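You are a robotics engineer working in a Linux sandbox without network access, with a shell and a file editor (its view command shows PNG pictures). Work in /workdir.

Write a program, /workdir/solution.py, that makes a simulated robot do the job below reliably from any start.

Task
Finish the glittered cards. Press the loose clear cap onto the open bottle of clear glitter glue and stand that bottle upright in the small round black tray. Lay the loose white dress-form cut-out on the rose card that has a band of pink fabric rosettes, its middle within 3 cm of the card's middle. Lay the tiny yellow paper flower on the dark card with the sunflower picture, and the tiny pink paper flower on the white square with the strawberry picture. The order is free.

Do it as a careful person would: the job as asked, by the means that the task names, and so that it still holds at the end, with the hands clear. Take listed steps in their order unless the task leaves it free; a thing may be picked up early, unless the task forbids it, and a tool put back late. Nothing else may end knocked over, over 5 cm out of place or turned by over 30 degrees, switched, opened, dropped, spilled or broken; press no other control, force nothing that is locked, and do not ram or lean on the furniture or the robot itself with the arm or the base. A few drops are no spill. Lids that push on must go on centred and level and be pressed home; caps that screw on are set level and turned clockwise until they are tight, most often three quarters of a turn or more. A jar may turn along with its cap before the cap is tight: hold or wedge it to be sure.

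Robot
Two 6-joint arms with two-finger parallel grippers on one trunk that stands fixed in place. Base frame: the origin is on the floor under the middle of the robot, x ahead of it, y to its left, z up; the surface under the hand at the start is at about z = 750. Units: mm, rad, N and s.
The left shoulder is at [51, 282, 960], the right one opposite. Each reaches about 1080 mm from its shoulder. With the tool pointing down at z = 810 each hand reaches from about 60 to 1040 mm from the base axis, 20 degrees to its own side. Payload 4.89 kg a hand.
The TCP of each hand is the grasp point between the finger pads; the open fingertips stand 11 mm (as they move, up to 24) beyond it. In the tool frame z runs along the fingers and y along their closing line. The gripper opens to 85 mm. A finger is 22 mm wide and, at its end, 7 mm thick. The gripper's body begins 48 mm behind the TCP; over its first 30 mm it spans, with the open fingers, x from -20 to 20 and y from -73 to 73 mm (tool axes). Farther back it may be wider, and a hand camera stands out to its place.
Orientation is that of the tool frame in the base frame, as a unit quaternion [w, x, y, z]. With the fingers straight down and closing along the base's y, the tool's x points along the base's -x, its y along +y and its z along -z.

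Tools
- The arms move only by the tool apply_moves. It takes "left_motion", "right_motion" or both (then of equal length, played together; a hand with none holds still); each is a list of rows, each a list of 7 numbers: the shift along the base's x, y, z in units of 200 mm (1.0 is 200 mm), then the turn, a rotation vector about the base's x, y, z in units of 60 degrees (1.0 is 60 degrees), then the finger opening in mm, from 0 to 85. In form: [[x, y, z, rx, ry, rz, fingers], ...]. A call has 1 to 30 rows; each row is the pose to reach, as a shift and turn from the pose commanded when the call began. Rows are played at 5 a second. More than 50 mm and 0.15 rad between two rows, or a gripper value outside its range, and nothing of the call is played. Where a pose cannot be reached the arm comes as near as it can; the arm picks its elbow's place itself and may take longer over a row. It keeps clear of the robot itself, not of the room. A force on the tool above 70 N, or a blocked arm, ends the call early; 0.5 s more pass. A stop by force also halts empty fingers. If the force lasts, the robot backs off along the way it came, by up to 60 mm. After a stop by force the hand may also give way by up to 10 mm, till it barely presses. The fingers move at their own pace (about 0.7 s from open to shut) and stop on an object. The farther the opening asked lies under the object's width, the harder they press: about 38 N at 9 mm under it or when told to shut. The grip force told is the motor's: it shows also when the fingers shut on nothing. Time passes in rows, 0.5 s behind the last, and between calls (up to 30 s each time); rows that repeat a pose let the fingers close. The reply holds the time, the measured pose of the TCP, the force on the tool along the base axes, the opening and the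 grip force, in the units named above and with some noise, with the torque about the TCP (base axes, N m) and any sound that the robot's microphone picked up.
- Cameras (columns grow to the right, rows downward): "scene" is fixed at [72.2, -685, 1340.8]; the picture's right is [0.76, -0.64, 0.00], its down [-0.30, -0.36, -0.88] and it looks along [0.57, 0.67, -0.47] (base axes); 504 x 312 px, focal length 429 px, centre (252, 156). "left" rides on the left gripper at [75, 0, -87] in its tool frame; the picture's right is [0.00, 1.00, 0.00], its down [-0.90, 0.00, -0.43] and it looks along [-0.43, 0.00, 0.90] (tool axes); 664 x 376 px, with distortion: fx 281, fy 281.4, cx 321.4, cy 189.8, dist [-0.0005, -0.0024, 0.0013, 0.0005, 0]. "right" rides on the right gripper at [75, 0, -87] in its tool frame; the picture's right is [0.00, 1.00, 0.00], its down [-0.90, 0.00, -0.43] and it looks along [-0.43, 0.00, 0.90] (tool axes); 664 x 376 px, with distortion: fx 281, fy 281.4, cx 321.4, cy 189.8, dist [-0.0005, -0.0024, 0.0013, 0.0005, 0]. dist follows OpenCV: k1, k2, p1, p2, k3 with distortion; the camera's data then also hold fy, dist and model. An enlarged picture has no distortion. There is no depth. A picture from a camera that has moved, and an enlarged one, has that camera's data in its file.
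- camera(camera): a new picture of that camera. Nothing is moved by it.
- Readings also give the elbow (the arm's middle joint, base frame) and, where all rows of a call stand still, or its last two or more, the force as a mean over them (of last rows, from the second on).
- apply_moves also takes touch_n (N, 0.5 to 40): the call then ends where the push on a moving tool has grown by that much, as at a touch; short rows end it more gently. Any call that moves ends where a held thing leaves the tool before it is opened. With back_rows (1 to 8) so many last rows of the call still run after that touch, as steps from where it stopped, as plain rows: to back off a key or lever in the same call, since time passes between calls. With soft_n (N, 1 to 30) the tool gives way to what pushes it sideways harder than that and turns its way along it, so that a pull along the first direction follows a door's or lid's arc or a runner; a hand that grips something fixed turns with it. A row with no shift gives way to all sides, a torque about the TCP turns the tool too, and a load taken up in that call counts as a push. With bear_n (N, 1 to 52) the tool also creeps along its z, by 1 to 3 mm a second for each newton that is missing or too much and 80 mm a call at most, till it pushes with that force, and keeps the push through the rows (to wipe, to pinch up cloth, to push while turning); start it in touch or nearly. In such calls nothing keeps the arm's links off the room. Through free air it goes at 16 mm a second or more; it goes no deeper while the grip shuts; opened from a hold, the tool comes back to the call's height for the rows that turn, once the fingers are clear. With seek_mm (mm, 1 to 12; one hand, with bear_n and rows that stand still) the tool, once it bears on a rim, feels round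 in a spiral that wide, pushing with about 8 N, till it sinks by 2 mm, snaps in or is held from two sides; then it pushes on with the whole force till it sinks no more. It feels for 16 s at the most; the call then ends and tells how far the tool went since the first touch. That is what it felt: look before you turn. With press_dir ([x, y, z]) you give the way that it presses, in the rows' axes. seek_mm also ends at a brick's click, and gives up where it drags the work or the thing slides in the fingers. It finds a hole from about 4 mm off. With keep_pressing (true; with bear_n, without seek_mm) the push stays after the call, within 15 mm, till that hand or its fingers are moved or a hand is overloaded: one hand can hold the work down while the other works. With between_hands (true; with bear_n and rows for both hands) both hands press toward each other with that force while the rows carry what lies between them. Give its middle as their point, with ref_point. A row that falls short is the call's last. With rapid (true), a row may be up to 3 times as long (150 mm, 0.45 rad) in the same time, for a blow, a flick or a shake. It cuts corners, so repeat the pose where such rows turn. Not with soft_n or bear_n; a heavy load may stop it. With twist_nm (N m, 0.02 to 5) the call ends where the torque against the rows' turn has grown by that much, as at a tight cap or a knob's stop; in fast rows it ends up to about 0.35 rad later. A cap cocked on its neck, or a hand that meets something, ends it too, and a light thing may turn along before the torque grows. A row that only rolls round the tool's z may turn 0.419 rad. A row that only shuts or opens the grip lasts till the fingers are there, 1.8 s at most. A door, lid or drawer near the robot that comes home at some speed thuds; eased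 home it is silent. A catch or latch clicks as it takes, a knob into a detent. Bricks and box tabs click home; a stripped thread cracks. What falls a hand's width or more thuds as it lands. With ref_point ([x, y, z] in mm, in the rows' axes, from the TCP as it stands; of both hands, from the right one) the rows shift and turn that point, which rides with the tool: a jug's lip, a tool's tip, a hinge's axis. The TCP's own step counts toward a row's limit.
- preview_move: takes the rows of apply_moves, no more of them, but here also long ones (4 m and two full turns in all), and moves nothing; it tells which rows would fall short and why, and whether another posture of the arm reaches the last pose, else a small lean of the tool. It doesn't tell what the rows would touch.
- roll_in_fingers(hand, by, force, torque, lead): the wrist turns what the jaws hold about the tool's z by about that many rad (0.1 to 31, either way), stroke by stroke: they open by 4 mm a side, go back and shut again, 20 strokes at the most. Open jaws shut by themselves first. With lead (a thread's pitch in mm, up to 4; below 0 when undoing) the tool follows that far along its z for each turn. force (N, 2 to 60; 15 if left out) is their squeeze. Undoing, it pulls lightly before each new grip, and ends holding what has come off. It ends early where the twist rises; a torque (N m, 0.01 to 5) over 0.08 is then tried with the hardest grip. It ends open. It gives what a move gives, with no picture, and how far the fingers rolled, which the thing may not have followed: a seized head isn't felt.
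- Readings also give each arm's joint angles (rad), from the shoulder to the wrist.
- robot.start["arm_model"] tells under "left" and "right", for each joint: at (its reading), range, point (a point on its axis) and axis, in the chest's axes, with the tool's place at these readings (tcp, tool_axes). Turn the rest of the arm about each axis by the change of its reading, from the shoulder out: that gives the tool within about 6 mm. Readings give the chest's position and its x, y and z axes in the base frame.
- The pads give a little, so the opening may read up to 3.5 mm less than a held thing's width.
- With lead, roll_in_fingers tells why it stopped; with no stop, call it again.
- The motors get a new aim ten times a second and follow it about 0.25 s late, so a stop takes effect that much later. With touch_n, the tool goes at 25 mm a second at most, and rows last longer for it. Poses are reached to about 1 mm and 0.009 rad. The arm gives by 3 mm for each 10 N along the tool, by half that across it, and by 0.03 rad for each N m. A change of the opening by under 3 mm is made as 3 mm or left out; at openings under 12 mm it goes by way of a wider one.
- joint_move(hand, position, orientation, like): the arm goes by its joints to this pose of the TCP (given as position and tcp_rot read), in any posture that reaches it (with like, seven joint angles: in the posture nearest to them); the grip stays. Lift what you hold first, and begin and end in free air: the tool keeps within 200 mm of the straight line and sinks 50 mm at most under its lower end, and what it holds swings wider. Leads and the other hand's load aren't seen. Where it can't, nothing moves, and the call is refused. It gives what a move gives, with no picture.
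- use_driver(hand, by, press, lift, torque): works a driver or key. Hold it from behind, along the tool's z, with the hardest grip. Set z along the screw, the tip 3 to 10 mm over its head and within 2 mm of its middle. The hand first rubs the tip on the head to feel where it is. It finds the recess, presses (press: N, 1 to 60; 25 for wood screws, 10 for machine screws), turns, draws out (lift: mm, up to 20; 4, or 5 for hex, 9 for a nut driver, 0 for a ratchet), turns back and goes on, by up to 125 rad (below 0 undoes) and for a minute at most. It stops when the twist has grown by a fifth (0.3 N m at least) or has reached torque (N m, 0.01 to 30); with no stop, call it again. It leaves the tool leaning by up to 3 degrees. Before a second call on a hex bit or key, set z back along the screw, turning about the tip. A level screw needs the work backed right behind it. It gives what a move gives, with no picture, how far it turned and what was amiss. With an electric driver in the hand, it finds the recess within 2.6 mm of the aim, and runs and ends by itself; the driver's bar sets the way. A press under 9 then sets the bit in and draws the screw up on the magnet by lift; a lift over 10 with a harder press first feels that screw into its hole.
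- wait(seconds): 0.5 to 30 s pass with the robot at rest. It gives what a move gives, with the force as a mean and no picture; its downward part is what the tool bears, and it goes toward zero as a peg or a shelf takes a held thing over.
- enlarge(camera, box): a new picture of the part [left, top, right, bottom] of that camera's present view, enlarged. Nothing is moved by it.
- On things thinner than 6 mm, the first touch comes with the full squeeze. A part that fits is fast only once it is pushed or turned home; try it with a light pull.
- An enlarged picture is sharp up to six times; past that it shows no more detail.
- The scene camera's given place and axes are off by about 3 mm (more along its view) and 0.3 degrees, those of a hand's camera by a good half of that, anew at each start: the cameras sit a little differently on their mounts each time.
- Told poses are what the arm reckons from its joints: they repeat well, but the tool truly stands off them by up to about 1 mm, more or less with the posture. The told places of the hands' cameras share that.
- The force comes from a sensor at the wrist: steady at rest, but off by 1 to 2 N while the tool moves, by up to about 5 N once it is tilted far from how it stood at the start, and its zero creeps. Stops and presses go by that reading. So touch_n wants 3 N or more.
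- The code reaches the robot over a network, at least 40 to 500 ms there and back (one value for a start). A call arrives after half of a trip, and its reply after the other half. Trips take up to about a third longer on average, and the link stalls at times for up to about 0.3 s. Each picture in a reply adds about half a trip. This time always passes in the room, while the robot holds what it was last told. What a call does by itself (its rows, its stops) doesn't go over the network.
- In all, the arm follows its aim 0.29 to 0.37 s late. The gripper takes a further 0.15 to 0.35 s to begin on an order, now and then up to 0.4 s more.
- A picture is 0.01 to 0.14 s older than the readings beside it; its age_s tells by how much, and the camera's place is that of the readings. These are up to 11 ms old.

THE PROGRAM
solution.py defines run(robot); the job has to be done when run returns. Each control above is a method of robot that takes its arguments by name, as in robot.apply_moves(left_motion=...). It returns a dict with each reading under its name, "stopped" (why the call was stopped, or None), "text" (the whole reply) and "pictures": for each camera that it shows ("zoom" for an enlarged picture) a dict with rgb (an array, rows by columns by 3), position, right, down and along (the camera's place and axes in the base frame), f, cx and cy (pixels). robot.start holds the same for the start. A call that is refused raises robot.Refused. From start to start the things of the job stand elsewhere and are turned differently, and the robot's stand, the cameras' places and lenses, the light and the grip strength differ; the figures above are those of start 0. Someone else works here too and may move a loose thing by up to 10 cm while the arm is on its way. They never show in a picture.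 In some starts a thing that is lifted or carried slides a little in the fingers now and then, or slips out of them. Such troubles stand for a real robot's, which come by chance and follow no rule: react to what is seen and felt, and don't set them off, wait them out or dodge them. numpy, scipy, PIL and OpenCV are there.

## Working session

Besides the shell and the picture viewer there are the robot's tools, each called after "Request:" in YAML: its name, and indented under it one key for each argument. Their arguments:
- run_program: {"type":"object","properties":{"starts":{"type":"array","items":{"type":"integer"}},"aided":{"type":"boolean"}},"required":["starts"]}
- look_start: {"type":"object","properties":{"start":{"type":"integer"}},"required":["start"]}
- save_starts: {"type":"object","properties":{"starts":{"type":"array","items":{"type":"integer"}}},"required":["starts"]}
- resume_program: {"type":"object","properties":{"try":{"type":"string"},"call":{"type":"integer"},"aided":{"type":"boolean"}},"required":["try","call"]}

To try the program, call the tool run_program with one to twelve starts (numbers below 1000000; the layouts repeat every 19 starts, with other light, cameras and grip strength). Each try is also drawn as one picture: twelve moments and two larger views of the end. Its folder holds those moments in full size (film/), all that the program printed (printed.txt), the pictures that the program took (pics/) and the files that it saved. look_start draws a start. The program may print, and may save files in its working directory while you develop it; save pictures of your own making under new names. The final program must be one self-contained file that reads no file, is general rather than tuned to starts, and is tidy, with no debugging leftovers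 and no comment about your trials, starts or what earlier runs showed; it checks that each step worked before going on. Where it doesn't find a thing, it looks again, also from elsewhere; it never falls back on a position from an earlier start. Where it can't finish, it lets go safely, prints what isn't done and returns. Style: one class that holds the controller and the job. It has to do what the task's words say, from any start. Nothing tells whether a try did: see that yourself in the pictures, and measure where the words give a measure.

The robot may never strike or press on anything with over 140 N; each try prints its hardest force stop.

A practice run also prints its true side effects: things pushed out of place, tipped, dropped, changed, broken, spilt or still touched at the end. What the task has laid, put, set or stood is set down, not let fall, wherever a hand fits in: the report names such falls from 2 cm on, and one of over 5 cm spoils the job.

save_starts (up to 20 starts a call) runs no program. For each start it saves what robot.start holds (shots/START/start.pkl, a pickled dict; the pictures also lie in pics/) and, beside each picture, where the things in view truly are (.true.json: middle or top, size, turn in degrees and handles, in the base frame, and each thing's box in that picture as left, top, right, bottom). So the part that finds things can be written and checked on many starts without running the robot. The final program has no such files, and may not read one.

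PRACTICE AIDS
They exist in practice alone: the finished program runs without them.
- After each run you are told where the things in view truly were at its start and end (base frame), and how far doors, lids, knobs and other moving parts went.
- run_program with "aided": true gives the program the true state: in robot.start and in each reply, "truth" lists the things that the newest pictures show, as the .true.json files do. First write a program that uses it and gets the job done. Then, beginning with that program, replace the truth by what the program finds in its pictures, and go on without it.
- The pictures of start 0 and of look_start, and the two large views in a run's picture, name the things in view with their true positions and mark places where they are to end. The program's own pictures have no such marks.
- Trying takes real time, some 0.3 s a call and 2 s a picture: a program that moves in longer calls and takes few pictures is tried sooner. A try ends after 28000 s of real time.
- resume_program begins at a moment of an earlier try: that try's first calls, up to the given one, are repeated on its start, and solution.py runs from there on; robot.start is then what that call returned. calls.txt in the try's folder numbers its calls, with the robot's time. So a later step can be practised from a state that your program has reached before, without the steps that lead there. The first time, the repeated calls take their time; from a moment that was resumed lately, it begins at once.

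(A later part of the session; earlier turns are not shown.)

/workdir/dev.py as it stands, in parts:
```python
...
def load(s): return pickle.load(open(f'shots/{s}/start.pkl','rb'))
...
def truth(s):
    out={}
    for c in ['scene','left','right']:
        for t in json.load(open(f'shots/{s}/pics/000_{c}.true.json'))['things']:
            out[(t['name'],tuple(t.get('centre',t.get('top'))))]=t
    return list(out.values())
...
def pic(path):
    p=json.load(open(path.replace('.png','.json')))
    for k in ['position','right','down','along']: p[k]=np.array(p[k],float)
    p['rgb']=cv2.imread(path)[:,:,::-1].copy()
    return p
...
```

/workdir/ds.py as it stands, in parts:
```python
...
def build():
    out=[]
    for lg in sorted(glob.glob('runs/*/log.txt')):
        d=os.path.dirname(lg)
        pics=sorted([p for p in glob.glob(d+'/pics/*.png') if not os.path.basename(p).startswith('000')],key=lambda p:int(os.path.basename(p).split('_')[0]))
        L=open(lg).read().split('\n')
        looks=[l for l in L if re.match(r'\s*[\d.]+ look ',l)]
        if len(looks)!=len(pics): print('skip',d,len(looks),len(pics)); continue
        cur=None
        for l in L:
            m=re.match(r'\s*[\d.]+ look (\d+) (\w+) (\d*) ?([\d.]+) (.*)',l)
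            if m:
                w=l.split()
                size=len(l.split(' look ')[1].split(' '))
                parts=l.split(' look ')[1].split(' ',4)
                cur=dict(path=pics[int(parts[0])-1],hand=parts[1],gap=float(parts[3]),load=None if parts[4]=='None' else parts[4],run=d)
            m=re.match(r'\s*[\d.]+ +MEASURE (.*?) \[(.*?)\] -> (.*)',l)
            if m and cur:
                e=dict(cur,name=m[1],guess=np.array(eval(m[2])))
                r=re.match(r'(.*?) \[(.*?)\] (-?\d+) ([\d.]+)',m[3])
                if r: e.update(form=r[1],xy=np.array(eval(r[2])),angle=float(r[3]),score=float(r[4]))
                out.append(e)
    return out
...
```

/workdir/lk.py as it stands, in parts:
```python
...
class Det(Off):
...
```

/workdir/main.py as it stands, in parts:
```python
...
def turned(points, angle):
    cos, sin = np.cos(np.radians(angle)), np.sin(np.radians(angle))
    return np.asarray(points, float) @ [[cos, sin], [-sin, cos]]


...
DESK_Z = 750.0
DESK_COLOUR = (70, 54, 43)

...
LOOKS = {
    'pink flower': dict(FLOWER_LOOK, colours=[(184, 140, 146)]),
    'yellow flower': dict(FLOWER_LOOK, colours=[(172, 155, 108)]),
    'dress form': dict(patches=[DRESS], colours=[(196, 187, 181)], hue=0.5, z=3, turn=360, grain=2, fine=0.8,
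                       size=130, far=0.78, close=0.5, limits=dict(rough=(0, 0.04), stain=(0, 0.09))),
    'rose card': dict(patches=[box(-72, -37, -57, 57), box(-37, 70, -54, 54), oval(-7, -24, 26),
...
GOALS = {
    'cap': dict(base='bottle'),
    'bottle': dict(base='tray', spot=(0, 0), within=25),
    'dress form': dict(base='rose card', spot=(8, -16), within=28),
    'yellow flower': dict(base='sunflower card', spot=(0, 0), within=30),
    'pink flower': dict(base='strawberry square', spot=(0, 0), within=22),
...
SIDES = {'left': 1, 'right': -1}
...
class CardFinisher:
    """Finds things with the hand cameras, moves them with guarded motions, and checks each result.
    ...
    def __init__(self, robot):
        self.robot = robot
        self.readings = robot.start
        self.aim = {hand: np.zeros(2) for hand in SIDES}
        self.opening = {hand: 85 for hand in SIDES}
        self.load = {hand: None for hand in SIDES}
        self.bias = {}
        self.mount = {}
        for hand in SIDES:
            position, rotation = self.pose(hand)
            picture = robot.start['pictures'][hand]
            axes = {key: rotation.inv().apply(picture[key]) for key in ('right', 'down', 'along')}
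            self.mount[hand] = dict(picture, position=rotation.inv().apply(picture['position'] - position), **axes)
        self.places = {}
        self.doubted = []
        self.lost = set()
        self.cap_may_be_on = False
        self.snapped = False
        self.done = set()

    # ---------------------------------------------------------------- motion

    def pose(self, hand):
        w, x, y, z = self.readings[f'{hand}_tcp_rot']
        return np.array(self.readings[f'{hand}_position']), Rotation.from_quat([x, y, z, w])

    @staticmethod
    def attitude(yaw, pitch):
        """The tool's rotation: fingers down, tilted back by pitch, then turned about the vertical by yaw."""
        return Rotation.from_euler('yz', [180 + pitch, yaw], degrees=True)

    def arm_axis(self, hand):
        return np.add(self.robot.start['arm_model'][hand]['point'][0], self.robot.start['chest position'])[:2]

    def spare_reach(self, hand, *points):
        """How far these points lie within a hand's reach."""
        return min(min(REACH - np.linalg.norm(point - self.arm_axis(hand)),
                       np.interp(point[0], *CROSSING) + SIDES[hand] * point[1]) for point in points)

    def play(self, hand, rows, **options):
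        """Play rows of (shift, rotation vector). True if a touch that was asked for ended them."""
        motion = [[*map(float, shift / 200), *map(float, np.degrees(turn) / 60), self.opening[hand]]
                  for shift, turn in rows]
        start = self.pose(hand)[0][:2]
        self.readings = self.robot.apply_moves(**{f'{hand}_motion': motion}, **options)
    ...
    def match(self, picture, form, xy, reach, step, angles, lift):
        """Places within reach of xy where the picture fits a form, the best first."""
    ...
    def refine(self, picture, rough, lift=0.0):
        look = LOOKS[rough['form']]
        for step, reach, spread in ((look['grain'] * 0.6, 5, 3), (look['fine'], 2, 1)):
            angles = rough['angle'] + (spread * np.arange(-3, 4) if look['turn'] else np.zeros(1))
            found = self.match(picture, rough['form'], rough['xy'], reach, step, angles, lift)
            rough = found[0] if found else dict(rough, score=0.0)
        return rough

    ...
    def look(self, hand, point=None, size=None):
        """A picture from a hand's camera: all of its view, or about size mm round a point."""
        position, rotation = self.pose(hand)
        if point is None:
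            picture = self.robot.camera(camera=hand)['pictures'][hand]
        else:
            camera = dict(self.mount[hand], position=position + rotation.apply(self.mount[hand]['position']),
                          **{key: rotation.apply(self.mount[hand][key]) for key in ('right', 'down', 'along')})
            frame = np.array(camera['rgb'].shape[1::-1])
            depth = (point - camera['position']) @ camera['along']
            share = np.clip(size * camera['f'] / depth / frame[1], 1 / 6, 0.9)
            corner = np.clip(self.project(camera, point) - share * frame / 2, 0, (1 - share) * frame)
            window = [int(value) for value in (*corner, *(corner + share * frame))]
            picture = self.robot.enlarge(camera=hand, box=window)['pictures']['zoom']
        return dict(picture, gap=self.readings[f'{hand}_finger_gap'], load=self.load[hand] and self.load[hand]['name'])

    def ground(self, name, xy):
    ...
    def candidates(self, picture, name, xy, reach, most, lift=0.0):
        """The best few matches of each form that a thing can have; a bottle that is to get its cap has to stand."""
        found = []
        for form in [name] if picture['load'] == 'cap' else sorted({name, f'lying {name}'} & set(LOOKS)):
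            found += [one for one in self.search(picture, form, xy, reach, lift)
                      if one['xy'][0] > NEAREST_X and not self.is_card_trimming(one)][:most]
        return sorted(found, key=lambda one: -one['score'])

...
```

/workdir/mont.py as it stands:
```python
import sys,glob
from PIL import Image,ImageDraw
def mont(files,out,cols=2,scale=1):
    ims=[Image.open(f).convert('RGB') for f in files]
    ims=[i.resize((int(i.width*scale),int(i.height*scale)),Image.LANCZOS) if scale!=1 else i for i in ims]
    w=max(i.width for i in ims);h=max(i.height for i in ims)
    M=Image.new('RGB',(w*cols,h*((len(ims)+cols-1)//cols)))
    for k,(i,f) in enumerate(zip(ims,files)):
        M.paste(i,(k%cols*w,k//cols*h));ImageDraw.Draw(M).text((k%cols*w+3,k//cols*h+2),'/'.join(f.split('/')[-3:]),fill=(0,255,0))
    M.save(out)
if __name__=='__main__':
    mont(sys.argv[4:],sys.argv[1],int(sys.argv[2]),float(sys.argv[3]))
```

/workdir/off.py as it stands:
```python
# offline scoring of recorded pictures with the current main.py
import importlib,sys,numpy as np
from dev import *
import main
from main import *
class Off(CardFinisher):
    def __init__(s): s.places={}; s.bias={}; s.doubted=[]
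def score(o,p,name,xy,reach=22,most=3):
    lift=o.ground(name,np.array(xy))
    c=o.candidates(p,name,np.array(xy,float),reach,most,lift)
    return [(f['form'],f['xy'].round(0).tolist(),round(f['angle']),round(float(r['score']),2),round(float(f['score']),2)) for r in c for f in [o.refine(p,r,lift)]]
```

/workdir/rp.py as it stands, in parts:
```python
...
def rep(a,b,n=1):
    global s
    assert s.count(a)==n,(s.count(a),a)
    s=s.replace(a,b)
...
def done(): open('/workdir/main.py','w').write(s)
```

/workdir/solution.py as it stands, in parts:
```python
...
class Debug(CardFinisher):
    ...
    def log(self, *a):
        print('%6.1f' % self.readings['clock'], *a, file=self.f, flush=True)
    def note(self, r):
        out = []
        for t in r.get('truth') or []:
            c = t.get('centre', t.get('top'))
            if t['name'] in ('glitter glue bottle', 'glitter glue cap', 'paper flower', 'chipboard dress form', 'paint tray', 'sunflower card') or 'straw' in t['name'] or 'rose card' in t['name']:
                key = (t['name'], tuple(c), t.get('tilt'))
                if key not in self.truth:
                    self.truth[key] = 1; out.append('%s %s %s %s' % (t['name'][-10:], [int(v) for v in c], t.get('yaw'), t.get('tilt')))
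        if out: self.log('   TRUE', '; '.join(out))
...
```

```bash
cd /workdir && awk '$1>=58 && $1<=128' runs/033_start52/log.txt | grep -v "refine\|look" | sed 's/stopped in row.*as was/STOP/; s/   */ /g' | cut -c1-190; echo; awk '$1>=218 && $1<=262' runs/033_start52/log.txt | grep -v "refine\|look" | sed 's/stopped in row.*as was/STOP/; s/   */ /g' | cut -c1-190
```

```text
 61.1 r 19 [429.9, -89.2, 875.2] [-50.0, 0.0] F [0.1, -0.8, -0.1] gap 85.3 0.1 
 61.1 MEASURE bottle [418.0, -104.0] -> bottle [417.6, -105.6] 0 0.73
 61.1 BIAS {'right': array([-0.78324437, 0. ])}
 67.0 r 21 [458.4, -168.3, 875.3] [50.0, 0.0] F [-0.5, 0.0, 0.2] gap 85.3 0.0 
 67.0 MEASURE cap [448.0, -151.0] -> cap [450.6, -150.6] 0 0.68
 69.4 r 1 [450.4, -150.5, 874.9] [-60.0, 0.0] F [0.0, -0.8, 0.0] gap 30.0 0.1 
 74.3 r 20 {'touch_n': 3} [450.5, -150.2, 782.3] [-60.0, 0.0] F [-0.1, -0.6, 0.3] gap 30.0 0.1 
 76.7 r 15 {'touch_n': 3} [450.6, -150.9, 773.6] [-60.0, 0.0] F [-0.4, -0.1, 0.7] gap 30.0 0.0 stopped in row 8 (right hand): the force on the tool changed by as muc 
 77.8 r 1 [450.7, -151.0, 776.7] [-60.0, -0.0] F [-0.7, 0.0, -0.8] gap 30.0 0.0 
 79.9 r 3 [450.7, -150.9, 776.7] [-60.0, -0.0] F [-0.3, -0.2, -0.4] gap 13.6 27.3 
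 79.9 TRUE r glue cap [449, -150, 761] -90.0 2
 81.8 r 5 [450.6, -150.7, 875.3] [-60.0, -0.0] F [0.2, -0.5, -0.4] gap 13.6 26.6 
 81.8 TRUE r glue cap [450, -150, 860] -91.0 3
 83.2 r 2 [427.4, -122.7, 874.2] [-60.0, -0.0] F [0.5, -0.4, 0.1] gap 13.6 26.9 
 83.2 TRUE r glue cap [426, -122, 859] -91.0 3
 83.2 MEASURE bottle [418.0, -106.0] -> bottle [418.0, -105.1] 0 0.75
 84.8 r 1 [418.5, -104.7, 875.3] [-60.0, 0.0] F [0.2, -0.7, -0.1] gap 13.6 26.5 
 84.8 TRUE r glue cap [417, -104, 860] -91.0 3
 84.8 MEASURE held cap [418.0, -105.0] -> held cap [406.8, -85.2] 0 0.58
 84.8 OFFSET [-3.98783056 6.93521502]
 86.6 r 2 [422.1, -112.1, 869.9] [-60.0, 0.0] F [-0.1, 0.0, 0.1] gap 13.6 27.2 
 86.6 TRUE r glue cap [421, -111, 854] -90.0 3
 87.7 r 1 {'touch_n': 3} [422.1, -112.0, 866.9] [-60.0, 0.0] F [-0.5, -0.2, 0.3] gap 13.6 26.9 
 87.7 TRUE r glue cap [421, -111, 851] -91.0 3
 92.5 r 24 {'touch_n': 3} [421.6, -112.3, 841.9] [-60.0, 0.0] F [0.2, -0.4, 1.4] gap 13.6 26.8 stopped in row 20 (right hand): the force on the tool changed by as mu 
 92.5 TRUE lue bottle [417, -103, 792] -77.0 2; r glue cap [421, -112, 826] -91.0 3
 95.0 r 8 {'bear_n': 24} [423.7, -112.3, 839.2] [-60.0, -0.0] F [0.3, -3.8, 21.9] gap 13.6 26.5 
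 95.0 TRUE lue bottle [418, -103, 791] -77.0 0; r glue cap [424, -112, 824] -90.0 5
 97.5 r 8 {'bear_n': 36} [423.8, -111.9, 839.1] [-60.0, -0.0] F [-2.0, -4.8, 35.5] gap 13.6 26.8 
 97.5 TRUE r glue cap [424, -112, 824] -90.0 6
 99.0 r 3 [422.7, -112.3, 839.3] [-60.0, -0.0] F [1.4, -1.1, 7.9] gap 13.6 26.8 
 99.0 TRUE lue bottle [417, -103, 791] -77.0 0; r glue cap [423, -112, 825] -90.0 5
 101.5 r 3 [422.7, -112.4, 839.7] [-60.0, -0.0] F [0.2, -0.3, -0.3] gap 36.4 0.1 
 101.5 TRUE r glue cap [378, -175, 755] -175.0 95
 103.2 r 4 [421.3, -112.5, 875.5] [-60.0, -0.0] F [-0.4, -0.2, -0.6] gap 36.4 0.0 
 103.2 TROUBLE RuntimeError('the cap did not snap home')
 103.2 BIAS {'right': array([-0.78324437, 0. ])}
 106.3 r 11 [438.4, -104.8, 874.7] [-60.0, -0.0] F [-0.5, -0.6, 0.2] gap 36.4 0.1 
 106.3 MEASURE bottle [418.0, -105.0] -> bottle [417.9, -102.7] 0 0.84
 108.7 r 1 [417.8, -103.0, 874.6] [0.0, 0.0] F [-0.3, -0.4, 0.3] gap 40.5 0.0 
 111.0 r 7 {'touch_n': 3} [418.0, -102.8, 843.1] [0.0, 0.0] F [-0.1, -0.5, 0.3] gap 40.5 0.0 
 113.3 r 3 [418.0, -102.8, 843.2] [0.0, 0.0] F [-0.3, -0.1, 0.1] gap 6.0 25.1 
 113.3 TRUE lue bottle [418, -103, 791] -77.0 1
 115.4 r 3 [418.0, -102.8, 843.2] [0.0, 0.0] F [-0.3, -0.4, 0.1] gap 40.0 0.1 
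 115.4 TRUE lue bottle [418, -102, 791] -77.0 0
 116.4 r 1 [418.0, -102.8, 875.1] [0.0, 0.0] F [-0.1, -0.2, -0.4] gap 40.0 0.1 
 117.5 r 1 [430.1, -102.4, 874.5] [0.0, 0.0] F [-0.4, -0.2, -0.1] gap 40.0 0.1 
 121.2 r 14 [279.9, -620.3, 981.1] [0.0, 0.0] F [-0.7, 0.0, -0.4] gap 40.0 0.1 
 124.1 l 10 [339.8, 229.8, 1020.3] [0.0, 0.0] F [-0.3, 0.0, -0.2] gap 85.3 0.2 

 219.7 r 6 [430.3, -222.9, 875.2] [1.0, -30.0] F [-0.3, -0.4, 0.0] gap 85.3 0.2 
 219.7 MEASURE cap [410.0, -223.0] -> cap [412.4, -223.8] 0 0.62
 222.1 r 1 [412.5, -224.2, 875.4] [0.0, 0.0] F [0.4, 0.1, 0.1] gap 30.0 0.1 
 227.0 r 20 {'touch_n': 3} [412.8, -224.3, 781.3] [0.0, 0.0] F [-0.1, 0.1, 0.6] gap 30.0 0.1 
 229.4 r 14 {'touch_n': 3} [412.6, -223.5, 773.8] [0.0, 0.0] F [0.0, -0.4, 0.3] gap 30.0 0.1 stopped in row 8 (right hand): the force on the tool changed by as muc 
 230.5 r 1 [411.6, -223.9, 776.6] [-0.0, 0.0] F [-0.1, 0.1, 0.2] gap 30.0 0.1 
 232.4 r 3 [411.7, -223.9, 776.7] [0.0, 0.0] F [0.0, -0.1, -0.3] gap 13.6 26.7 
 232.4 TRUE r glue cap [412, -223, 761] 91.0 4
 234.3 r 5 [412.0, -223.9, 875.1] [0.0, 0.0] F [-0.1, 0.2, -0.2] gap 13.6 26.7 
 234.3 TRUE r glue cap [412, -224, 860] 91.0 5
 236.4 r 6 [438.1, -103.1, 874.7] [0.0, 0.0] F [0.0, -0.6, -0.2] gap 13.6 27.0 
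 236.4 TRUE r glue cap [438, -103, 859] 91.0 5
 236.4 MEASURE bottle [418.0, -103.0] -> bottle [417.5, -102.1] 0 0.83
 238.0 r 1 [418.0, -102.2, 875.4] [0.0, 0.0] F [0.6, 0.1, 0.1] gap 13.6 26.7 
 238.0 TRUE r glue cap [418, -102, 860] 91.0 5
 238.0 MEASURE held cap [418.0, -102.0] -> held cap [417.5, -102.0] 0 0.69
 238.0 OFFSET [-0.46675563 -0. ]
 239.5 r 1 [417.7, -102.3, 870.2] [0.0, 0.0] F [-0.1, 0.0, 0.3] gap 13.6 26.5 
 239.5 TRUE r glue cap [418, -102, 855] 91.0 5
 240.6 r 1 {'touch_n': 3} [417.4, -102.0, 866.5] [0.0, 0.0] F [0.1, -0.2, 0.5] gap 13.6 26.7 
 240.6 TRUE r glue cap [418, -102, 851] 91.0 5
 245.5 r 24 {'touch_n': 3} [418.1, -101.6, 842.4] [0.0, 0.0] F [0.0, -0.1, 1.3] gap 13.6 26.7 stopped in row 21 (right hand): the force on the tool changed by as mu 
 245.5 TRUE r glue cap [418, -101, 827] 91.0 5
 248.0 r 8 {'bear_n': 24} [419.2, -101.2, 840.1] [-0.0, 0.0] F [-2.0, -0.5, 22.9] gap 13.6 26.5 ['heard: snap']
 248.0 TRUE lue bottle [419, -101, 791] -77.0 1; r glue cap [419, -101, 825] 91.0 1
 249.4 r 3 [418.0, -101.3, 840.6] [-0.0, 0.0] F [0.4, 0.0, 3.3] gap 13.6 26.6 
 249.4 TRUE lue bottle [418, -101, 791] -77.0 0; r glue cap [418, -101, 826] 91.0 1
 251.3 r 3 [418.0, -101.4, 839.1] [-0.0, 0.0] F [0.0, 0.0, 0.3] gap 36.4 0.0 
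 251.3 TRUE r glue cap [418, -102, 826] 91.0 0
 253.0 r 4 [417.6, -101.8, 877.5] [-0.0, 0.0] F [0.0, -0.2, -0.4] gap 36.4 0.2 
 253.0 DELIVER bottle
 254.0 r 1 [429.6, -101.6, 875.3] [-0.0, 0.0] F [-0.2, 0.4, 0.0] gap 36.4 0.1 
 257.7 r 14 [279.9, -619.8, 980.3] [0.0, 0.0] F [0.5, 0.4, -0.2] gap 36.4 0.0 
 260.6 l 9 [399.2, 299.3, 874.6] [0.0, 0.0] F [-0.4, 0.9, 0.1] gap 85.3 0.0 
```

```bash
cd /workdir && cat > wb2.py <<'EOF'
import pickle,glob,numpy as np,cv2
from dev import *
from main import CardFinisher as C
def variants(p):
    rgb=cv2.GaussianBlur(p['rgb'].astype(np.float32),(0,0),1.5)
    t=np.log(rgb+1);t=t[...,::2]-t[...,1:2];l=rgb.mean(-1)
    out={}
    m=(l>35)&(l<90)&(t[...,0]>0.1)&(t[...,1]<-0.1); out['sel']=np.median(t[m],0)
    h=len(l)//2
    out['top']=np.median(t[:h].reshape(-1,2),0)
    q=len(l)//4
    out['quart']=np.median(t[:q].reshape(-1,2),0)
    m=(l>30)&(l<100);m[h:]=0; out['topmid']=np.median(t[m],0)
    m=(t[...,0]-t[...,1]>0.25)&(t[...,0]-t[...,1]<0.9)&(l>25)&(l<100); out['brown']=np.median(t[m],0)
    return out,np.median(l[:h])
if __name__=='__main__':
    R=pickle.load(open('wb.pkl','rb'))
    P={}
    for d in glob.glob('runs/*/')+glob.glob('shots/*/'):
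        s=int(d.strip('/').split('start')[-1].split('/')[-1])
        for h in('left','right'):
            if (s,h) not in P: P[s,h]=variants(pic(d+f'pics/000_{h}.png'))
    for k in P[0,'left'][0]:
        X=np.array([v[0][k] for v in P.values()])
        print(k,X.mean(0).round(3),X.std(0).round(3),X.min(0).round(3),X.max(0).round(3),end=' | ')
        for form in('bottle','cap','dress form'):
            r=[x for x in R if x['form']==form];dev=np.array([x['dev'] for x in r]);X=np.array([P[x['s'],x['hand']][0][k] for x in r])
            print(form,(dev-X).mean(0).round(3),(dev-X).std(0).round(3),abs(dev-X-(dev-X).mean(0)).max().round(3),end='; ')
        print()
    L=np.array([v[1] for v in P.values()]);print(len(L),np.percentile(L,[0,5,50,95,100]))
    print(sorted([(round(float(v[0]['sel'][0]-v[0]['sel'][1]),2),k) for k,v in P.items()])[-8:])
    print(sorted([(round(float(v[0]['sel'][0]-v[0]['sel'][1]),2),k) for k,v in P.items()])[:6])
EOF
python wb2.py
python - <<'EOF'
import pickle,numpy as np,json
from main import turned
D=pickle.load(open('/workdir/ds.pkl','rb'))
o=[];n=0
for e in D:
    if e['name']=='held cap':
        if 'xy' not in e: n+=1; print('none',e['path']); continue
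        r=json.load(open(e['path'].replace('.png','.json')))['right']
        yaw=np.degrees(np.arctan2(-r[0],r[1]))
        o.append([*turned(e['xy']-e['guess'],-yaw),e['score']])
o=np.array(o);print(len(o),n);print(np.percentile(o,[0,2,10,50,90,98,100],axis=0).round(2))
EOF
```

```text
17 0
[[-2.97 -1.41  0.6 ]
 [-2.74 -1.28  0.61]
 [-1.48 -0.92  0.63]
 [ 0.37 -0.19  0.78]
 [ 2.34  0.94  0.84]
 [ 3.35  1.31  0.86]
 [ 3.4   1.47  0.86]]Traceback (most recent call last):
  File "/workdir/wb2.py", line 22, in <module>
    if (s,h) not in P: P[s,h]=variants(pic(d+f'pics/000_{h}.png'))
                                       ~~~^^^^^^^^^^^^^^^^^^^^^^^
  File "/workdir/dev.py", line 21, in pic
    p=json.load(open(path.replace('.png','.json')))
                ~~~~^^^^^^^^^^^^^^^^^^^^^^^^^^^^^^
FileNotFoundError: [Errno 2] No such file or directory: 'runs/025_start29/pics/000_left.json'
```

```bash
cd /workdir && sed -i "s|if (s,h) not in P: P|if (s,h) not in P and __import__('os').path.exists(d+f'pics/000_{h}.json'): P|" wb2.py && python wb2.py
```

```text
sel [ 0.229 -0.226] [0.03  0.025] [ 0.161 -0.299] [ 0.344 -0.172] | bottle [-0.235  0.222] [0.009 0.01 ] 0.027; cap [-0.241  0.249] [0.009 0.009] 0.026; dress form [-0.239  0.228] [0.011 0.014] 0.04; 
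top [ 0.227 -0.207] [0.036 0.038] [ 0.152 -0.302] [ 0.359 -0.102] | bottle [-0.231  0.201] [0.013 0.022] 0.062; cap [-0.237  0.223] [0.012 0.021] 0.06; dress form [-0.236  0.211] [0.017 0.027] 0.07; 
quart [ 0.234 -0.22 ] [0.037 0.039] [ 0.146 -0.323] [ 0.37  -0.131] | bottle [-0.239  0.214] [0.012 0.022] 0.046; cap [-0.244  0.231] [0.013 0.021] 0.063; dress form [-0.246  0.227] [0.015 0.026] 0.063; 
topmid [ 0.221 -0.209] [0.034 0.032] [ 0.147 -0.305] [ 0.345 -0.141] | bottle [-0.227  0.205] [0.01  0.016] 0.031; cap [-0.231  0.227] [0.011 0.015] 0.043; dress form [-0.231  0.212] [0.015 0.02 ] 0.051; 
brown [ 0.239 -0.241] [0.03  0.025] [ 0.173 -0.313] [ 0.35  -0.184] | bottle [-0.245  0.237] [0.008 0.008] 0.02; cap [-0.25   0.262] [0.007 0.009] 0.026; dress form [-0.25   0.245] [0.011 0.013] 0.043; 
150 [30.47948837 36.7614151  48.97121048 62.56000271 71.67733765]
[(0.54, (59, 'right')), (0.54, (1005, 'right')), (0.56, (5, 'right')), (0.56, (55, 'right')), (0.56, (1009, 'left')), (0.58, (10, 'left')), (0.61, (53, 'left')), (0.62, (1016, 'left'))]
[(0.34, (1007, 'right')), (0.36, (48, 'right')), (0.37, (20, 'right')), (0.37, (25, 'right')), (0.37, (30, 'left')), (0.38, (1004, 'left'))]
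```

```bash
cd /workdir && cp main.py main_v2.txt && cat rp.py && python - <<'EOF'
from rp import *
rep("DESK_COLOUR = (70, 54, 43)","DESK_COLOUR = (69, 54, 42)")
rep("""        self.mount = {}
""","""        self.mount = {}
        self.gains = {hand: self.white_balance(robot.start['pictures'][hand]['rgb']) for hand in SIDES}
""")
rep("""    @staticmethod
    def project(picture, points):""","""    @staticmethod
    def white_balance(rgb):
        \"\"\"Gains for red, green and blue that undo a camera's cast, from a picture with much of the desk in it.\"\"\"
        rgb = cv2.GaussianBlur(rgb.astype(np.float32), (0, 0), 1.5).reshape(-1, 3) + 1
        redness, light = rgb[:, 0] / rgb[:, 2], rgb.mean(1)
        wood = rgb[(redness > 1.28) & (redness < 2.46) & (light > 25) & (light < 100)]
        gains = np.add(DESK_COLOUR, 1) / np.median(wood / wood[:, 1:2], axis=0) if len(wood) > 5000 else np.ones(3)
        return gains / gains.min()

    @staticmethod
    def project(picture, points):""")
rep("""        return dict(picture, gap=self.readings[f'{hand}_finger_gap'], load=self.load[hand] and self.load[hand]['name'])
""","""        return dict(picture, rgb=np.minimum(picture['rgb'] * self.gains[hand], 255),
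                    gap=self.readings[f'{hand}_finger_gap'], load=self.load[hand] and self.load[hand]['name'])
""")
done()
EOF
cat > wb3.py <<'EOF'
# close looks: scores with and without white balance, and the mean colour deviations
import pickle,numpy as np,collections,sys
from lk import *
from multiprocessing import Pool
D=pickle.load(open('ds.pkl','rb'))
def job(e):
    out=[]
    for wb in (0,1):
        p=pic(e['path']);p['gap']=e['gap'];p['load']=None if e['form']=='held cap' else e['load']
        if wb: p['rgb']=np.minimum(p['rgb']*CardFinisher.white_balance(pic(e['run']+f"/pics/000_{e['hand']}.png")['rgb']),255)
        lift=e['lift']
        o=Det();f=o.refine(p,dict(form=e['form'],xy=e['xy'],angle=e['angle']),lift)
        o.match(p,f['form'],f['xy'],0.01,LOOKS[f['form']]['fine'],[f['angle']],lift)
        out.append((float(f['score']),getattr(o,'last',None)))
    return e,out
if __name__=='__main__':
    seen=collections.Counter();E=[]
    for e in D:
        if 'form' not in e or not os.path.exists(e['run']+'/pics/000_left.json'): continue
        s=int(e['run'].split('start')[1]);e['lift']=98 if e['form']=='held cap' else 0
        if e['form'] in GOALS and e['xy'][0]>640: e['lift']={'bottle':7,'dress form':11,'yellow flower':2,'pink flower':1,'cap':0}[e['form']]
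        k=(s,e['hand'],e['form'],e['lift'])
        if seen[k]>=2: continue
        seen[k]+=1;E.append(e)
    for s,hand,xy,ns in((53,'left',(402,-334),['056','063','070']),(55,'right',(330,-367),['020','027','029'])):
        E+=[dict(path=f'runs/032_start{s}/pics/{n}_zoom.png',run=f'runs/032_start{s}',hand=hand,gap=85,load=None,form='bottle',xy=np.array(xy,float),angle=0,lift=0) for n in ns]
    with Pool(2) as P: R=P.map(job,E)
    pickle.dump(R,open('wb3.pkl','wb'))
    for key in sorted({(e['form'],e['lift']) for e,_ in R}):
        r=[o for e,o in R if (e['form'],e['lift'])==key and o[1][1]];n=len(LOOKS[key[0]]['colours'])
        dev=np.array([o[1][1]['parts'] for o in r if len(o[1][1]['parts'])==n])
        print(key,len(r),'close',LOOKS[key[0]]['close'],'raw',np.percentile([o[0][0] for o in r],[0,10,50]).round(2),'wb',np.percentile([o[1][0] for o in r],[0,10,50]).round(2),'like',np.percentile([o[1][1]['like'] for o in r],[0,10,50]).round(2),'dev',np.round(dev.mean(0),3).tolist())
EOF
sed -i 's/^import pickle,numpy as np,collections,sys/import pickle,numpy as np,collections,sys,os/' wb3.py; export OMP_NUM_THREADS=1; time python wb3.py
```

```text
s=open('/workdir/main.py').read()
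def rep(a,b,n=1):
    global s
    assert s.count(a)==n,(s.count(a),a)
    s=s.replace(a,b)
def between(a,b,new):
    global s
    i=s.index(a);j=s.index(b,i);s=s[:i]+new+s[j:]
def done(): open('/workdir/main.py','w').write(s)
('bottle', 0) 96 close 0.66 raw [0.54 0.76 0.9 ] wb [0.75 0.83 0.9 ] like [0.91 0.97 1.  ] dev [[0.036, -0.027], [-0.003, -0.008]]
('bottle', 7) 33 close 0.66 raw [0.46 0.53 0.86] wb [0.46 0.53 0.86] like [1. 1. 1.] dev [[0.002, 0.014], [-0.011, 0.006]]
('cap', 0) 42 close 0.44 raw [0.57 0.63 0.69] wb [0.57 0.64 0.71] like [0.99 1.   1.  ] dev [[0.028, -0.019], [-0.01, 0.018]]
('dress form', 0) 41 close 0.5 raw [0.92 0.94 0.96] wb [0.93 0.95 0.97] like [0.99 1.   1.  ] dev [[-0.01, 0.001]]
('dress form', 11) 50 close 0.5 raw [0.63 0.65 0.76] wb [0.62 0.66 0.78] like [0.96 0.97 1.  ] dev [[-0.003, -0.002]]
('held cap', 98) 17 close 0.55 raw [0.61 0.62 0.77] wb [0.61 0.63 0.76] like [0.94 0.96 0.99] dev [[0.055, -0.022], [0.033, -0.006]]
('lying bottle', 0) 35 close 0.66 raw [0.55 0.82 0.87] wb [0.55 0.82 0.88] like [0.99 1.   1.  ] dev [[-0.004, 0.012], [0.006, 0.017]]
('lying cap', 0) 12 close 0.6 raw [0.37 0.75 0.79] wb [0.31 0.77 0.84] like [0.71 0.98 1.  ] dev [[-0.021, 0.012], [-0.036, 0.028]]
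('pink flower', 0) 26 close 0.52 raw [0.84 0.86 0.88] wb [0.83 0.86 0.89] like [0.98 0.99 1.  ] dev [[0.026, 0.018]]
('pink flower', 1) 40 close 0.52 raw [0.7  0.74 0.82] wb [0.71 0.75 0.82] like [0.98 0.99 0.99] dev [[0.043, 0.013]]
('rose card', 0) 58 close 0.4 raw [0.48 0.55 0.65] wb [0.46 0.57 0.63] like [0.62 0.82 0.95] dev [[-0.005, -0.01], [0.007, -0.01], [0.071, -0.004], [-0.007, 0.015]]
('strawberry square', 0) 42 close 0.23 raw [0.31 0.37 0.51] wb [0.31 0.39 0.47] like [0.45 0.61 0.73] dev [[-0.033, 0.005], [0.001, 0.041], [0.013, -0.009], [-0.014, -0.045], [0.135, -0.015]]
('sunflower card', 0) 44 close 0.45 raw [0.77 0.83 0.86] wb [0.76 0.83 0.86] like [0.98 1.   1.  ] dev [[-0.004, -0.013], [0.012, -0.014], [0.003, -0.025]]
('tray', 0) 59 close 0.38 raw [0.69 0.81 0.88] wb [0.69 0.81 0.89] like [0.96 1.   1.  ] dev [[-0.012, -0.005], [-0.016, -0.014]]
('yellow flower', 0) 27 close 0.52 raw [0.81 0.93 0.95] wb [0.81 0.91 0.95] like [0.92 1.   1.  ] dev [[-0.009, -0.005]]
('yellow flower', 2) 37 close 0.52 raw [0.74 0.88 0.93] wb [0.57 0.88 0.91] like [0.64 1.   1.  ] dev [[-0.002, -0.016]]
real	1m12.600s
user	2m14.727s
sys	0m3.736s
```

```bash
cd /workdir && python - <<'EOF'
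import pickle,numpy as np
from main import LOOKS
R=pickle.load(open('wb3.pkl','rb'))
F=[]
for e,o in R:
    if o[1][0]<LOOKS[e['form']]['close']+0.06 or o[1][0]<o[0][0]-0.08:
        print(e['path'],e['form'],e['xy'],e.get('score'),round(o[0][0],2),round(o[1][0],2),{k:np.round(v,2).tolist() for k,v in o[1][1].items() if k!='ground'});F.append(e['path'])
from mont import mont
mont(F[:16],'m.png',4,0.47)
EOF
```

```text
runs/008_start25/pics/375_zoom.png strawberry square [ 775.3 -232.6] 0.6 0.52 0.43 {'like': 0.7, 'parts': [[-0.03, -0.0], [0.0, 0.02], [0.01, -0.01], [-0.0, -0.07], [0.14, -0.03]], 'stain': 0.35, 'contrast': 0.75}
runs/008_start26/pics/404_zoom.png strawberry square [ 775.4 -183.8] 0.51 0.68 0.6 {'like': 0.82, 'parts': [[-0.03, -0.01], [0.0, 0.03], [0.01, -0.01], [-0.0, -0.07], [0.11, -0.02]], 'stain': 0.25, 'contrast': 0.84}
runs/008_start30/pics/377_zoom.png strawberry square [773.9 -84.9] 0.43 0.54 0.44 {'like': 0.72, 'parts': [[-0.03, -0.0], [0.01, 0.0], [0.01, -0.02], [0.0, -0.08], [0.12, -0.04]], 'stain': 0.26, 'contrast': 0.76}
runs/009_start3/pics/044_zoom.png lying cap [ 649.8 -138.6] 0.44 0.37 0.31 {'like': 0.71, 'parts': [[-0.09, -0.05], [-0.08, 0.03]], 'stain': 0.09, 'contrast': 0.33}
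runs/010_start3/pics/518_zoom.png lying bottle [ 794.9 -189.6] 0.55 0.57 0.58 {'like': 1.0, 'parts': [[0.01, -0.0], [0.01, -0.0]], 'stain': 0.06, 'contrast': 1.02}
runs/010_start3/pics/526_zoom.png lying bottle [ 795.4 -193.8] 0.56 0.55 0.55 {'like': 1.0, 'parts': [[0.01, -0.01], [0.01, 0.01]], 'stain': 0.06, 'contrast': 0.96}
runs/010_start5/pics/226_zoom.png bottle [ 641.  -116.5] 0.57 0.46 0.48 {'like': 1.0, 'parts': [[0.0, 0.02], [-0.0, -0.01]], 'stain': 0.07, 'contrast': 0.76}
runs/010_start5/pics/234_zoom.png bottle [ 647.5 -115.5] 0.55 0.47 0.46 {'like': 1.0, 'parts': [[0.0, 0.03], [-0.01, 0.01]], 'stain': 0.05, 'contrast': 0.69}
runs/010_start5/pics/342_zoom.png bottle [ 648.1 -115.5] 0.57 0.47 0.47 {'like': 1.0, 'parts': [[-0.01, 0.04], [-0.02, 0.01]], 'stain': 0.07, 'contrast': 0.83}
runs/010_start5/pics/352_zoom.png bottle [ 648.4 -114.9] 0.58 0.46 0.46 {'like': 1.0, 'parts': [[-0.02, 0.04], [-0.02, 0.01]], 'stain': 0.07, 'contrast': 0.84}
runs/024_start32/pics/324_zoom.png yellow flower [743.1 -87.4] 0.62 0.74 0.57 {'like': 0.64, 'parts': [[-0.01, 0.0]], 'stain': 0.06, 'contrast': 1.16}
runs/027_start20/pics/133_zoom.png strawberry square [775.8 -83.7] 0.5 0.56 0.45 {'like': 0.67, 'parts': [[-0.04, 0.0], [-0.0, 0.04], [0.01, -0.02], [-0.0, -0.08], [0.14, -0.02]], 'stain': 0.53, 'contrast': 0.77}
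runs/027_start20/pics/148_zoom.png strawberry square [776.6 -84. ] 0.56 0.5 0.39 {'like': 0.66, 'parts': [[-0.03, 0.0], [-0.0, 0.02], [0.01, -0.02], [-0.0, -0.08], [0.14, -0.03]], 'stain': 0.5, 'contrast': 0.73}
runs/027_start22/pics/146_zoom.png strawberry square [ 776.2 -185. ] 0.69 0.6 0.48 {'like': 0.76, 'parts': [[-0.03, -0.01], [-0.0, 0.03], [0.01, -0.01], [-0.0, -0.07], [0.12, -0.03]], 'stain': 0.36, 'contrast': 0.82}
runs/027_start22/pics/161_zoom.png strawberry square [ 775.4 -185.4] 0.59 0.63 0.52 {'like': 0.68, 'parts': [[-0.02, -0.02], [0.0, 0.04], [0.01, -0.01], [-0.0, -0.07], [0.14, -0.02]], 'stain': 0.32, 'contrast': 0.88}
runs/030_start24/pics/018_zoom.png rose card [773.8 -75. ] 0.66 0.66 0.57 {'like': 0.86, 'parts': [[0.07, 0.0], [0.03, -0.0], [0.1, -0.0], [-0.01, 0.01]], 'stain': 0.16, 'contrast': 0.65}
runs/030_start24/pics/032_zoom.png rose card [773.8 -73.6] 0.63 0.63 0.46 {'like': 0.62, 'parts': [[0.06, 0.0], [0.01, -0.0], [0.16, -0.01]], 'stain': 0.17, 'contrast': 0.73}
runs/030_start33/pics/032_zoom.png rose card [776.1  77.3] 0.67 0.67 0.56 {'like': 0.75, 'parts': [[0.06, -0.02], [0.01, -0.02], [0.13, -0.0]], 'stain': 0.16, 'contrast': 0.76}
```

View /workdir/m.png

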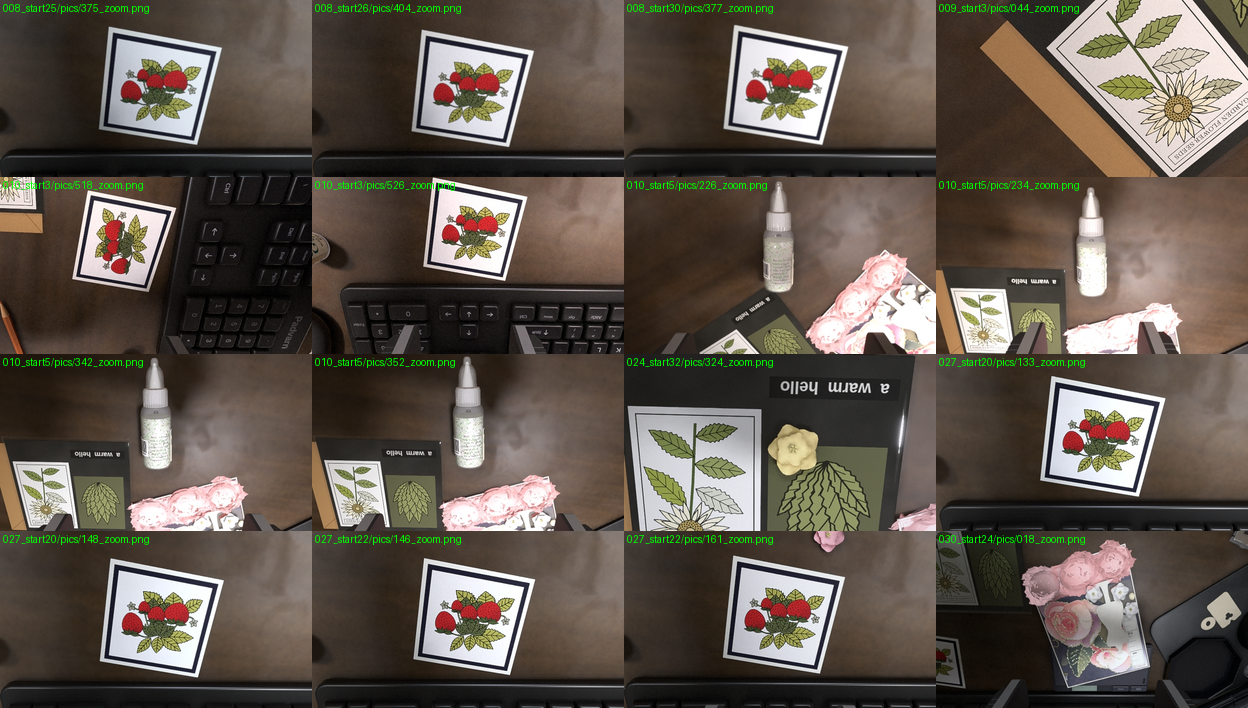

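```bash
cd /workdir && cat > sv.py <<'EOF'
# survey evaluation: best true and best false match per thing
import pickle,glob,os,sys,numpy as np
from lk import *
from multiprocessing import Pool
BASE={'cap':(500,-200),'pink flower':(480,-20),'yellow flower':(580,-20),'dress form':(538,80),'rose card':(825,28),'sunflower card':(758,-99),'strawberry square':(876,-184),'tray':(884,167)}
def true_places(s):
    o=off(s%19)[:2];T={k:np.array(v)+o for k,v in BASE.items()}
    b=[t for t in truth(s%19) if t['name']=='glitter glue bottle' and t['centre'][0]-o[0]<800]
    T['bottle']=np.array(b[0]['centre'][:2]);return T
def runs():
    out={}
    for d in sorted(glob.glob('runs/*')):
        P=sorted([p for p in glob.glob(d+'/pics/*.png') if not os.path.basename(p).startswith('000')])[:4]
        if len(P)==4 and os.path.exists(d+'/pics/000_left.json') and all('zoom' not in p for p in P) and abs(pic(P[0])['position'][2]-1107)<5: out[int(d.split('start')[1])]=(d,P)
    return out
def job(a):
    s,(d,P)=a;T=true_places(s);o=Det();res={k:dict(true=0,false=0,at=None,last=None) for k in T}
    for k,path in enumerate(P):
        p=pic(path);p['gap']=85;p['load']=None;hand=path.split('_')[-1][:-4]
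        p['rgb']=np.minimum(p['rgb']*CardFinisher.white_balance(pic(d+f'/pics/000_{hand}.png')['rgb']),255)
        mid=p['position'][:2]+(150 if k<2 else 270,0)
        for name in (ONLY or T):
            for c in o.candidates(p,name,mid,(240,400),10):
                r=res[name]
                if np.linalg.norm(c['xy']-T[name])<20 and c['form']==name:
                    if c['score']>r['true']:
                        r['true']=c['score'];o.match(p,name,c['xy'],0.01,LOOKS[name]['grain'],[c['angle']],0);r['last']=o.last
                elif c['score']>r['false']: r['false']=c['score'];r['at']=(c['form'],(c['xy']-off(s%19)[:2]).round(0).tolist())
    return s,res
ONLY=[a for a in sys.argv[2:]]
def report(R):
    for name in (ONLY or R[0][1]):
        t=np.array([r[name]['true'] for _,r in R]);f=np.array([r[name]['false'] for _,r in R]);n=len(LOOKS[name]['colours'])
        dev=np.array([r[name]['last']['parts'] for _,r in R if r[name]['last'] and len(r[name]['last']['parts'])==n])
        print(name,len(t),'far',LOOKS[name]['far'],'true',np.percentile(t,[0,10,50]).round(2),'false',np.percentile(f,[50,90,100]).round(2),'dev',dev.mean(0).round(3).tolist() if len(dev) else '')
        print('    tight:',[(s,round(float(r[name]['true']),2),round(float(r[name]['false']),2),r[name]['at']) for s,r in R if r[name]['true']<max(r[name]['false']+0.04,LOOKS[name]['far']+0.02)])
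if __name__=='__main__':
    A=list(runs().items());print(len(A))
    with Pool(2) as P: R=P.map(job,A,1)
    pickle.dump(R,open(sys.argv[1],'wb'));report(R)
EOF
export OMP_NUM_THREADS=1 OPENBLAS_NUM_THREADS=1; python - <<'EOF'
import sys;sys.argv=['x']
from sv import *
print(sorted(runs()))
EOF
time python sv.py sv1.pkl
```

```text
[0, 1, 2, 3, 4, 5, 6, 7, 8, 9, 12, 14, 15, 16, 17, 18, 20, 21, 22, 23, 24, 25, 26, 27, 28, 29, 30, 31, 32, 33, 34, 35, 40, 41, 42, 43, 44, 45, 46, 47, 48, 49, 50, 51, 52, 53, 54, 55, 56, 57, 58, 59]
52
Still running in the background as job /tmp/bash_jobs.1000/f94980140fee (pid 8015).
```

```bash
cd /workdir; J=/tmp/bash_jobs.1000/f94980140fee; cat $J/rc 2>/dev/null; cat $J/stdout $J/stderr; ps aux | grep "sv.py" | grep -v grep | head; diff main.py main_v2.txt
```

```text
0
[0, 1, 2, 3, 4, 5, 6, 7, 8, 9, 12, 14, 15, 16, 17, 18, 20, 21, 22, 23, 24, 25, 26, 27, 28, 29, 30, 31, 32, 33, 34, 35, 40, 41, 42, 43, 44, 45, 46, 47, 48, 49, 50, 51, 52, 53, 54, 55, 56, 57, 58, 59]
52
cap 52 far 0.55 true [0.77 0.82 0.88] false [0.74 0.91 0.94] dev [[0.02, -0.015], [-0.015, 0.014]]
    tight: [(0, 0.86, 0.83, ('lying cap', [501.0, -197.0])), (9, 0.92, 0.94, ('lying cap', [503.0, -201.0])), (27, 0.93, 0.91, ('lying cap', [501.0, -202.0])), (30, 0.92, 0.91, ('lying cap', [503.0, -206.0])), (1, 0.92, 0.91, ('lying cap', [504.0, -203.0])), (12, 0.89, 0.89, ('lying cap', [500.0, -202.0])), (8, 0.93, 0.9, ('lying cap', [504.0, -205.0])), (29, 0.88, 0.86, ('lying cap', [501.0, -201.0])), (32, 0.89, 0.87, ('lying cap', [505.0, -202.0])), (20, 0.9, 0.9, ('lying cap', [504.0, -207.0])), (46, 0.92, 0.91, ('lying cap', [499.0, -202.0])), (47, 0.91, 0.93, ('lying cap', [501.0, -207.0])), (48, 0.86, 0.86, ('lying cap', [502.0, -202.0])), (49, 0.91, 0.9, ('lying cap',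 [501.0, -207.0])), (28, 0.91, 0.94, ('lying cap', [503.0, -204.0])), (31, 0.92, 0.89, ('lying cap', [502.0, -210.0])), (50, 0.91, 0.91, ('lying cap', [503.0, -205.0])), (51, 0.9, 0.87, ('lying cap', [503.0, -201.0])), (57, 0.88, 0.86, ('lying cap', [500.0, -199.0])), (58, 0.91, 0.9, ('lying cap', [502.0, -208.0]))]
pink flower 52 far 0.65 true [0.96 0.96 0.97] false [0.51 0.77 0.86] dev [[0.027, 0.018]]
    tight: []
yellow flower 52 far 0.65 true [0.88 0.94 0.97] false [0.41 0.46 0.49] dev [[-0.003, 0.014]]
    tight: []
dress form 52 far 0.78 true [0.95 0.96 0.97] false [0.65 0.73 0.78] dev [[-0.002, -0.005]]
    tight: []
rose card 52 far 0.5 true [0.67 0.7  0.73] false [0.41 0.5  0.55] dev [[0.039, -0.008], [0.015, -0.009], [-0.014, 0.014], [-0.005, -0.016]]
    tight: []
sunflower card 52 far 0.5 true [0.73 0.75 0.77] false [0.31 0.35 0.48] dev [[0.007, -0.014], [0.012, -0.002], [0.004, 0.008]]
    tight: []
strawberry square 52 far 0.3 true [0.41 0.52 0.6 ] false [0. 0. 0.] dev [[-0.014, -0.006], [0.014, -0.044], [0.01, 0.016], [0.02, 0.035], [0.005, -0.058]]
    tight: []
tray 52 far 0.42 true [0.57 0.62 0.69] false [0.29 0.33 0.44] dev [[0.032, 0.026], [-0.009, 0.031]]
    tight: []
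bottle 52 far 0.6 true [0.84 0.89 0.94] false [0.77 0.91 0.95] dev [[0.02, -0.019], [-0.003, -0.015]]
    tight: [(26, 0.91, 0.91, ('lying bottle', [489.0, -117.0])), (6, 0.93, 0.89, ('lying bottle', [587.0, -321.0])), (7, 0.91, 0.91, ('lying bottle', [487.0, -115.0])), (29, 0.91, 0.89, ('lying bottle', [571.0, -0.0])), (32, 0.91, 0.94, ('lying bottle', [601.0, -203.0])), (45, 0.92, 0.92, ('lying bottle', [485.0, -114.0])), (48, 0.91, 0.9, ('lying bottle', [569.0, -2.0])), (51, 0.91, 0.95, ('lying bottle', [601.0, -202.0]))]

real	16m12.217s
user	31m56.007s
sys	0m6.552s
33c33
< DESK_COLOUR = (69, 54, 42)
---
> DESK_COLOUR = (70, 54, 43)
137d136
<         self.gains = {hand: self.white_balance(robot.start['pictures'][hand]['rgb']) for hand in SIDES}
255,263d253
<     def white_balance(rgb):
<         """Gains for red, green and blue that undo a camera's cast, from a picture with much of the desk in it."""
<         rgb = cv2.GaussianBlur(rgb.astype(np.float32), (0, 0), 1.5).reshape(-1, 3) + 1
<         redness, light = rgb[:, 0] / rgb[:, 2], rgb.mean(1)
<         wood = rgb[(redness > 1.28) & (redness < 2.46) & (light > 25) & (light < 100)]
<         gains = np.add(DESK_COLOUR, 1) / np.median(wood / wood[:, 1:2], axis=0) if len(wood) > 5000 else np.ones(3)
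<         return gains / gains.min()
< 
<     @staticmethod
430,431c420
<         return dict(picture, rgb=np.minimum(picture['rgb'] * self.gains[hand], 255),
<                     gap=self.readings[f'{hand}_finger_gap'], load=self.load[hand] and self.load[hand]['name'])
---
>         return dict(picture, gap=self.readings[f'{hand}_finger_gap'], load=self.load[hand] and self.load[hand]['name'])
```

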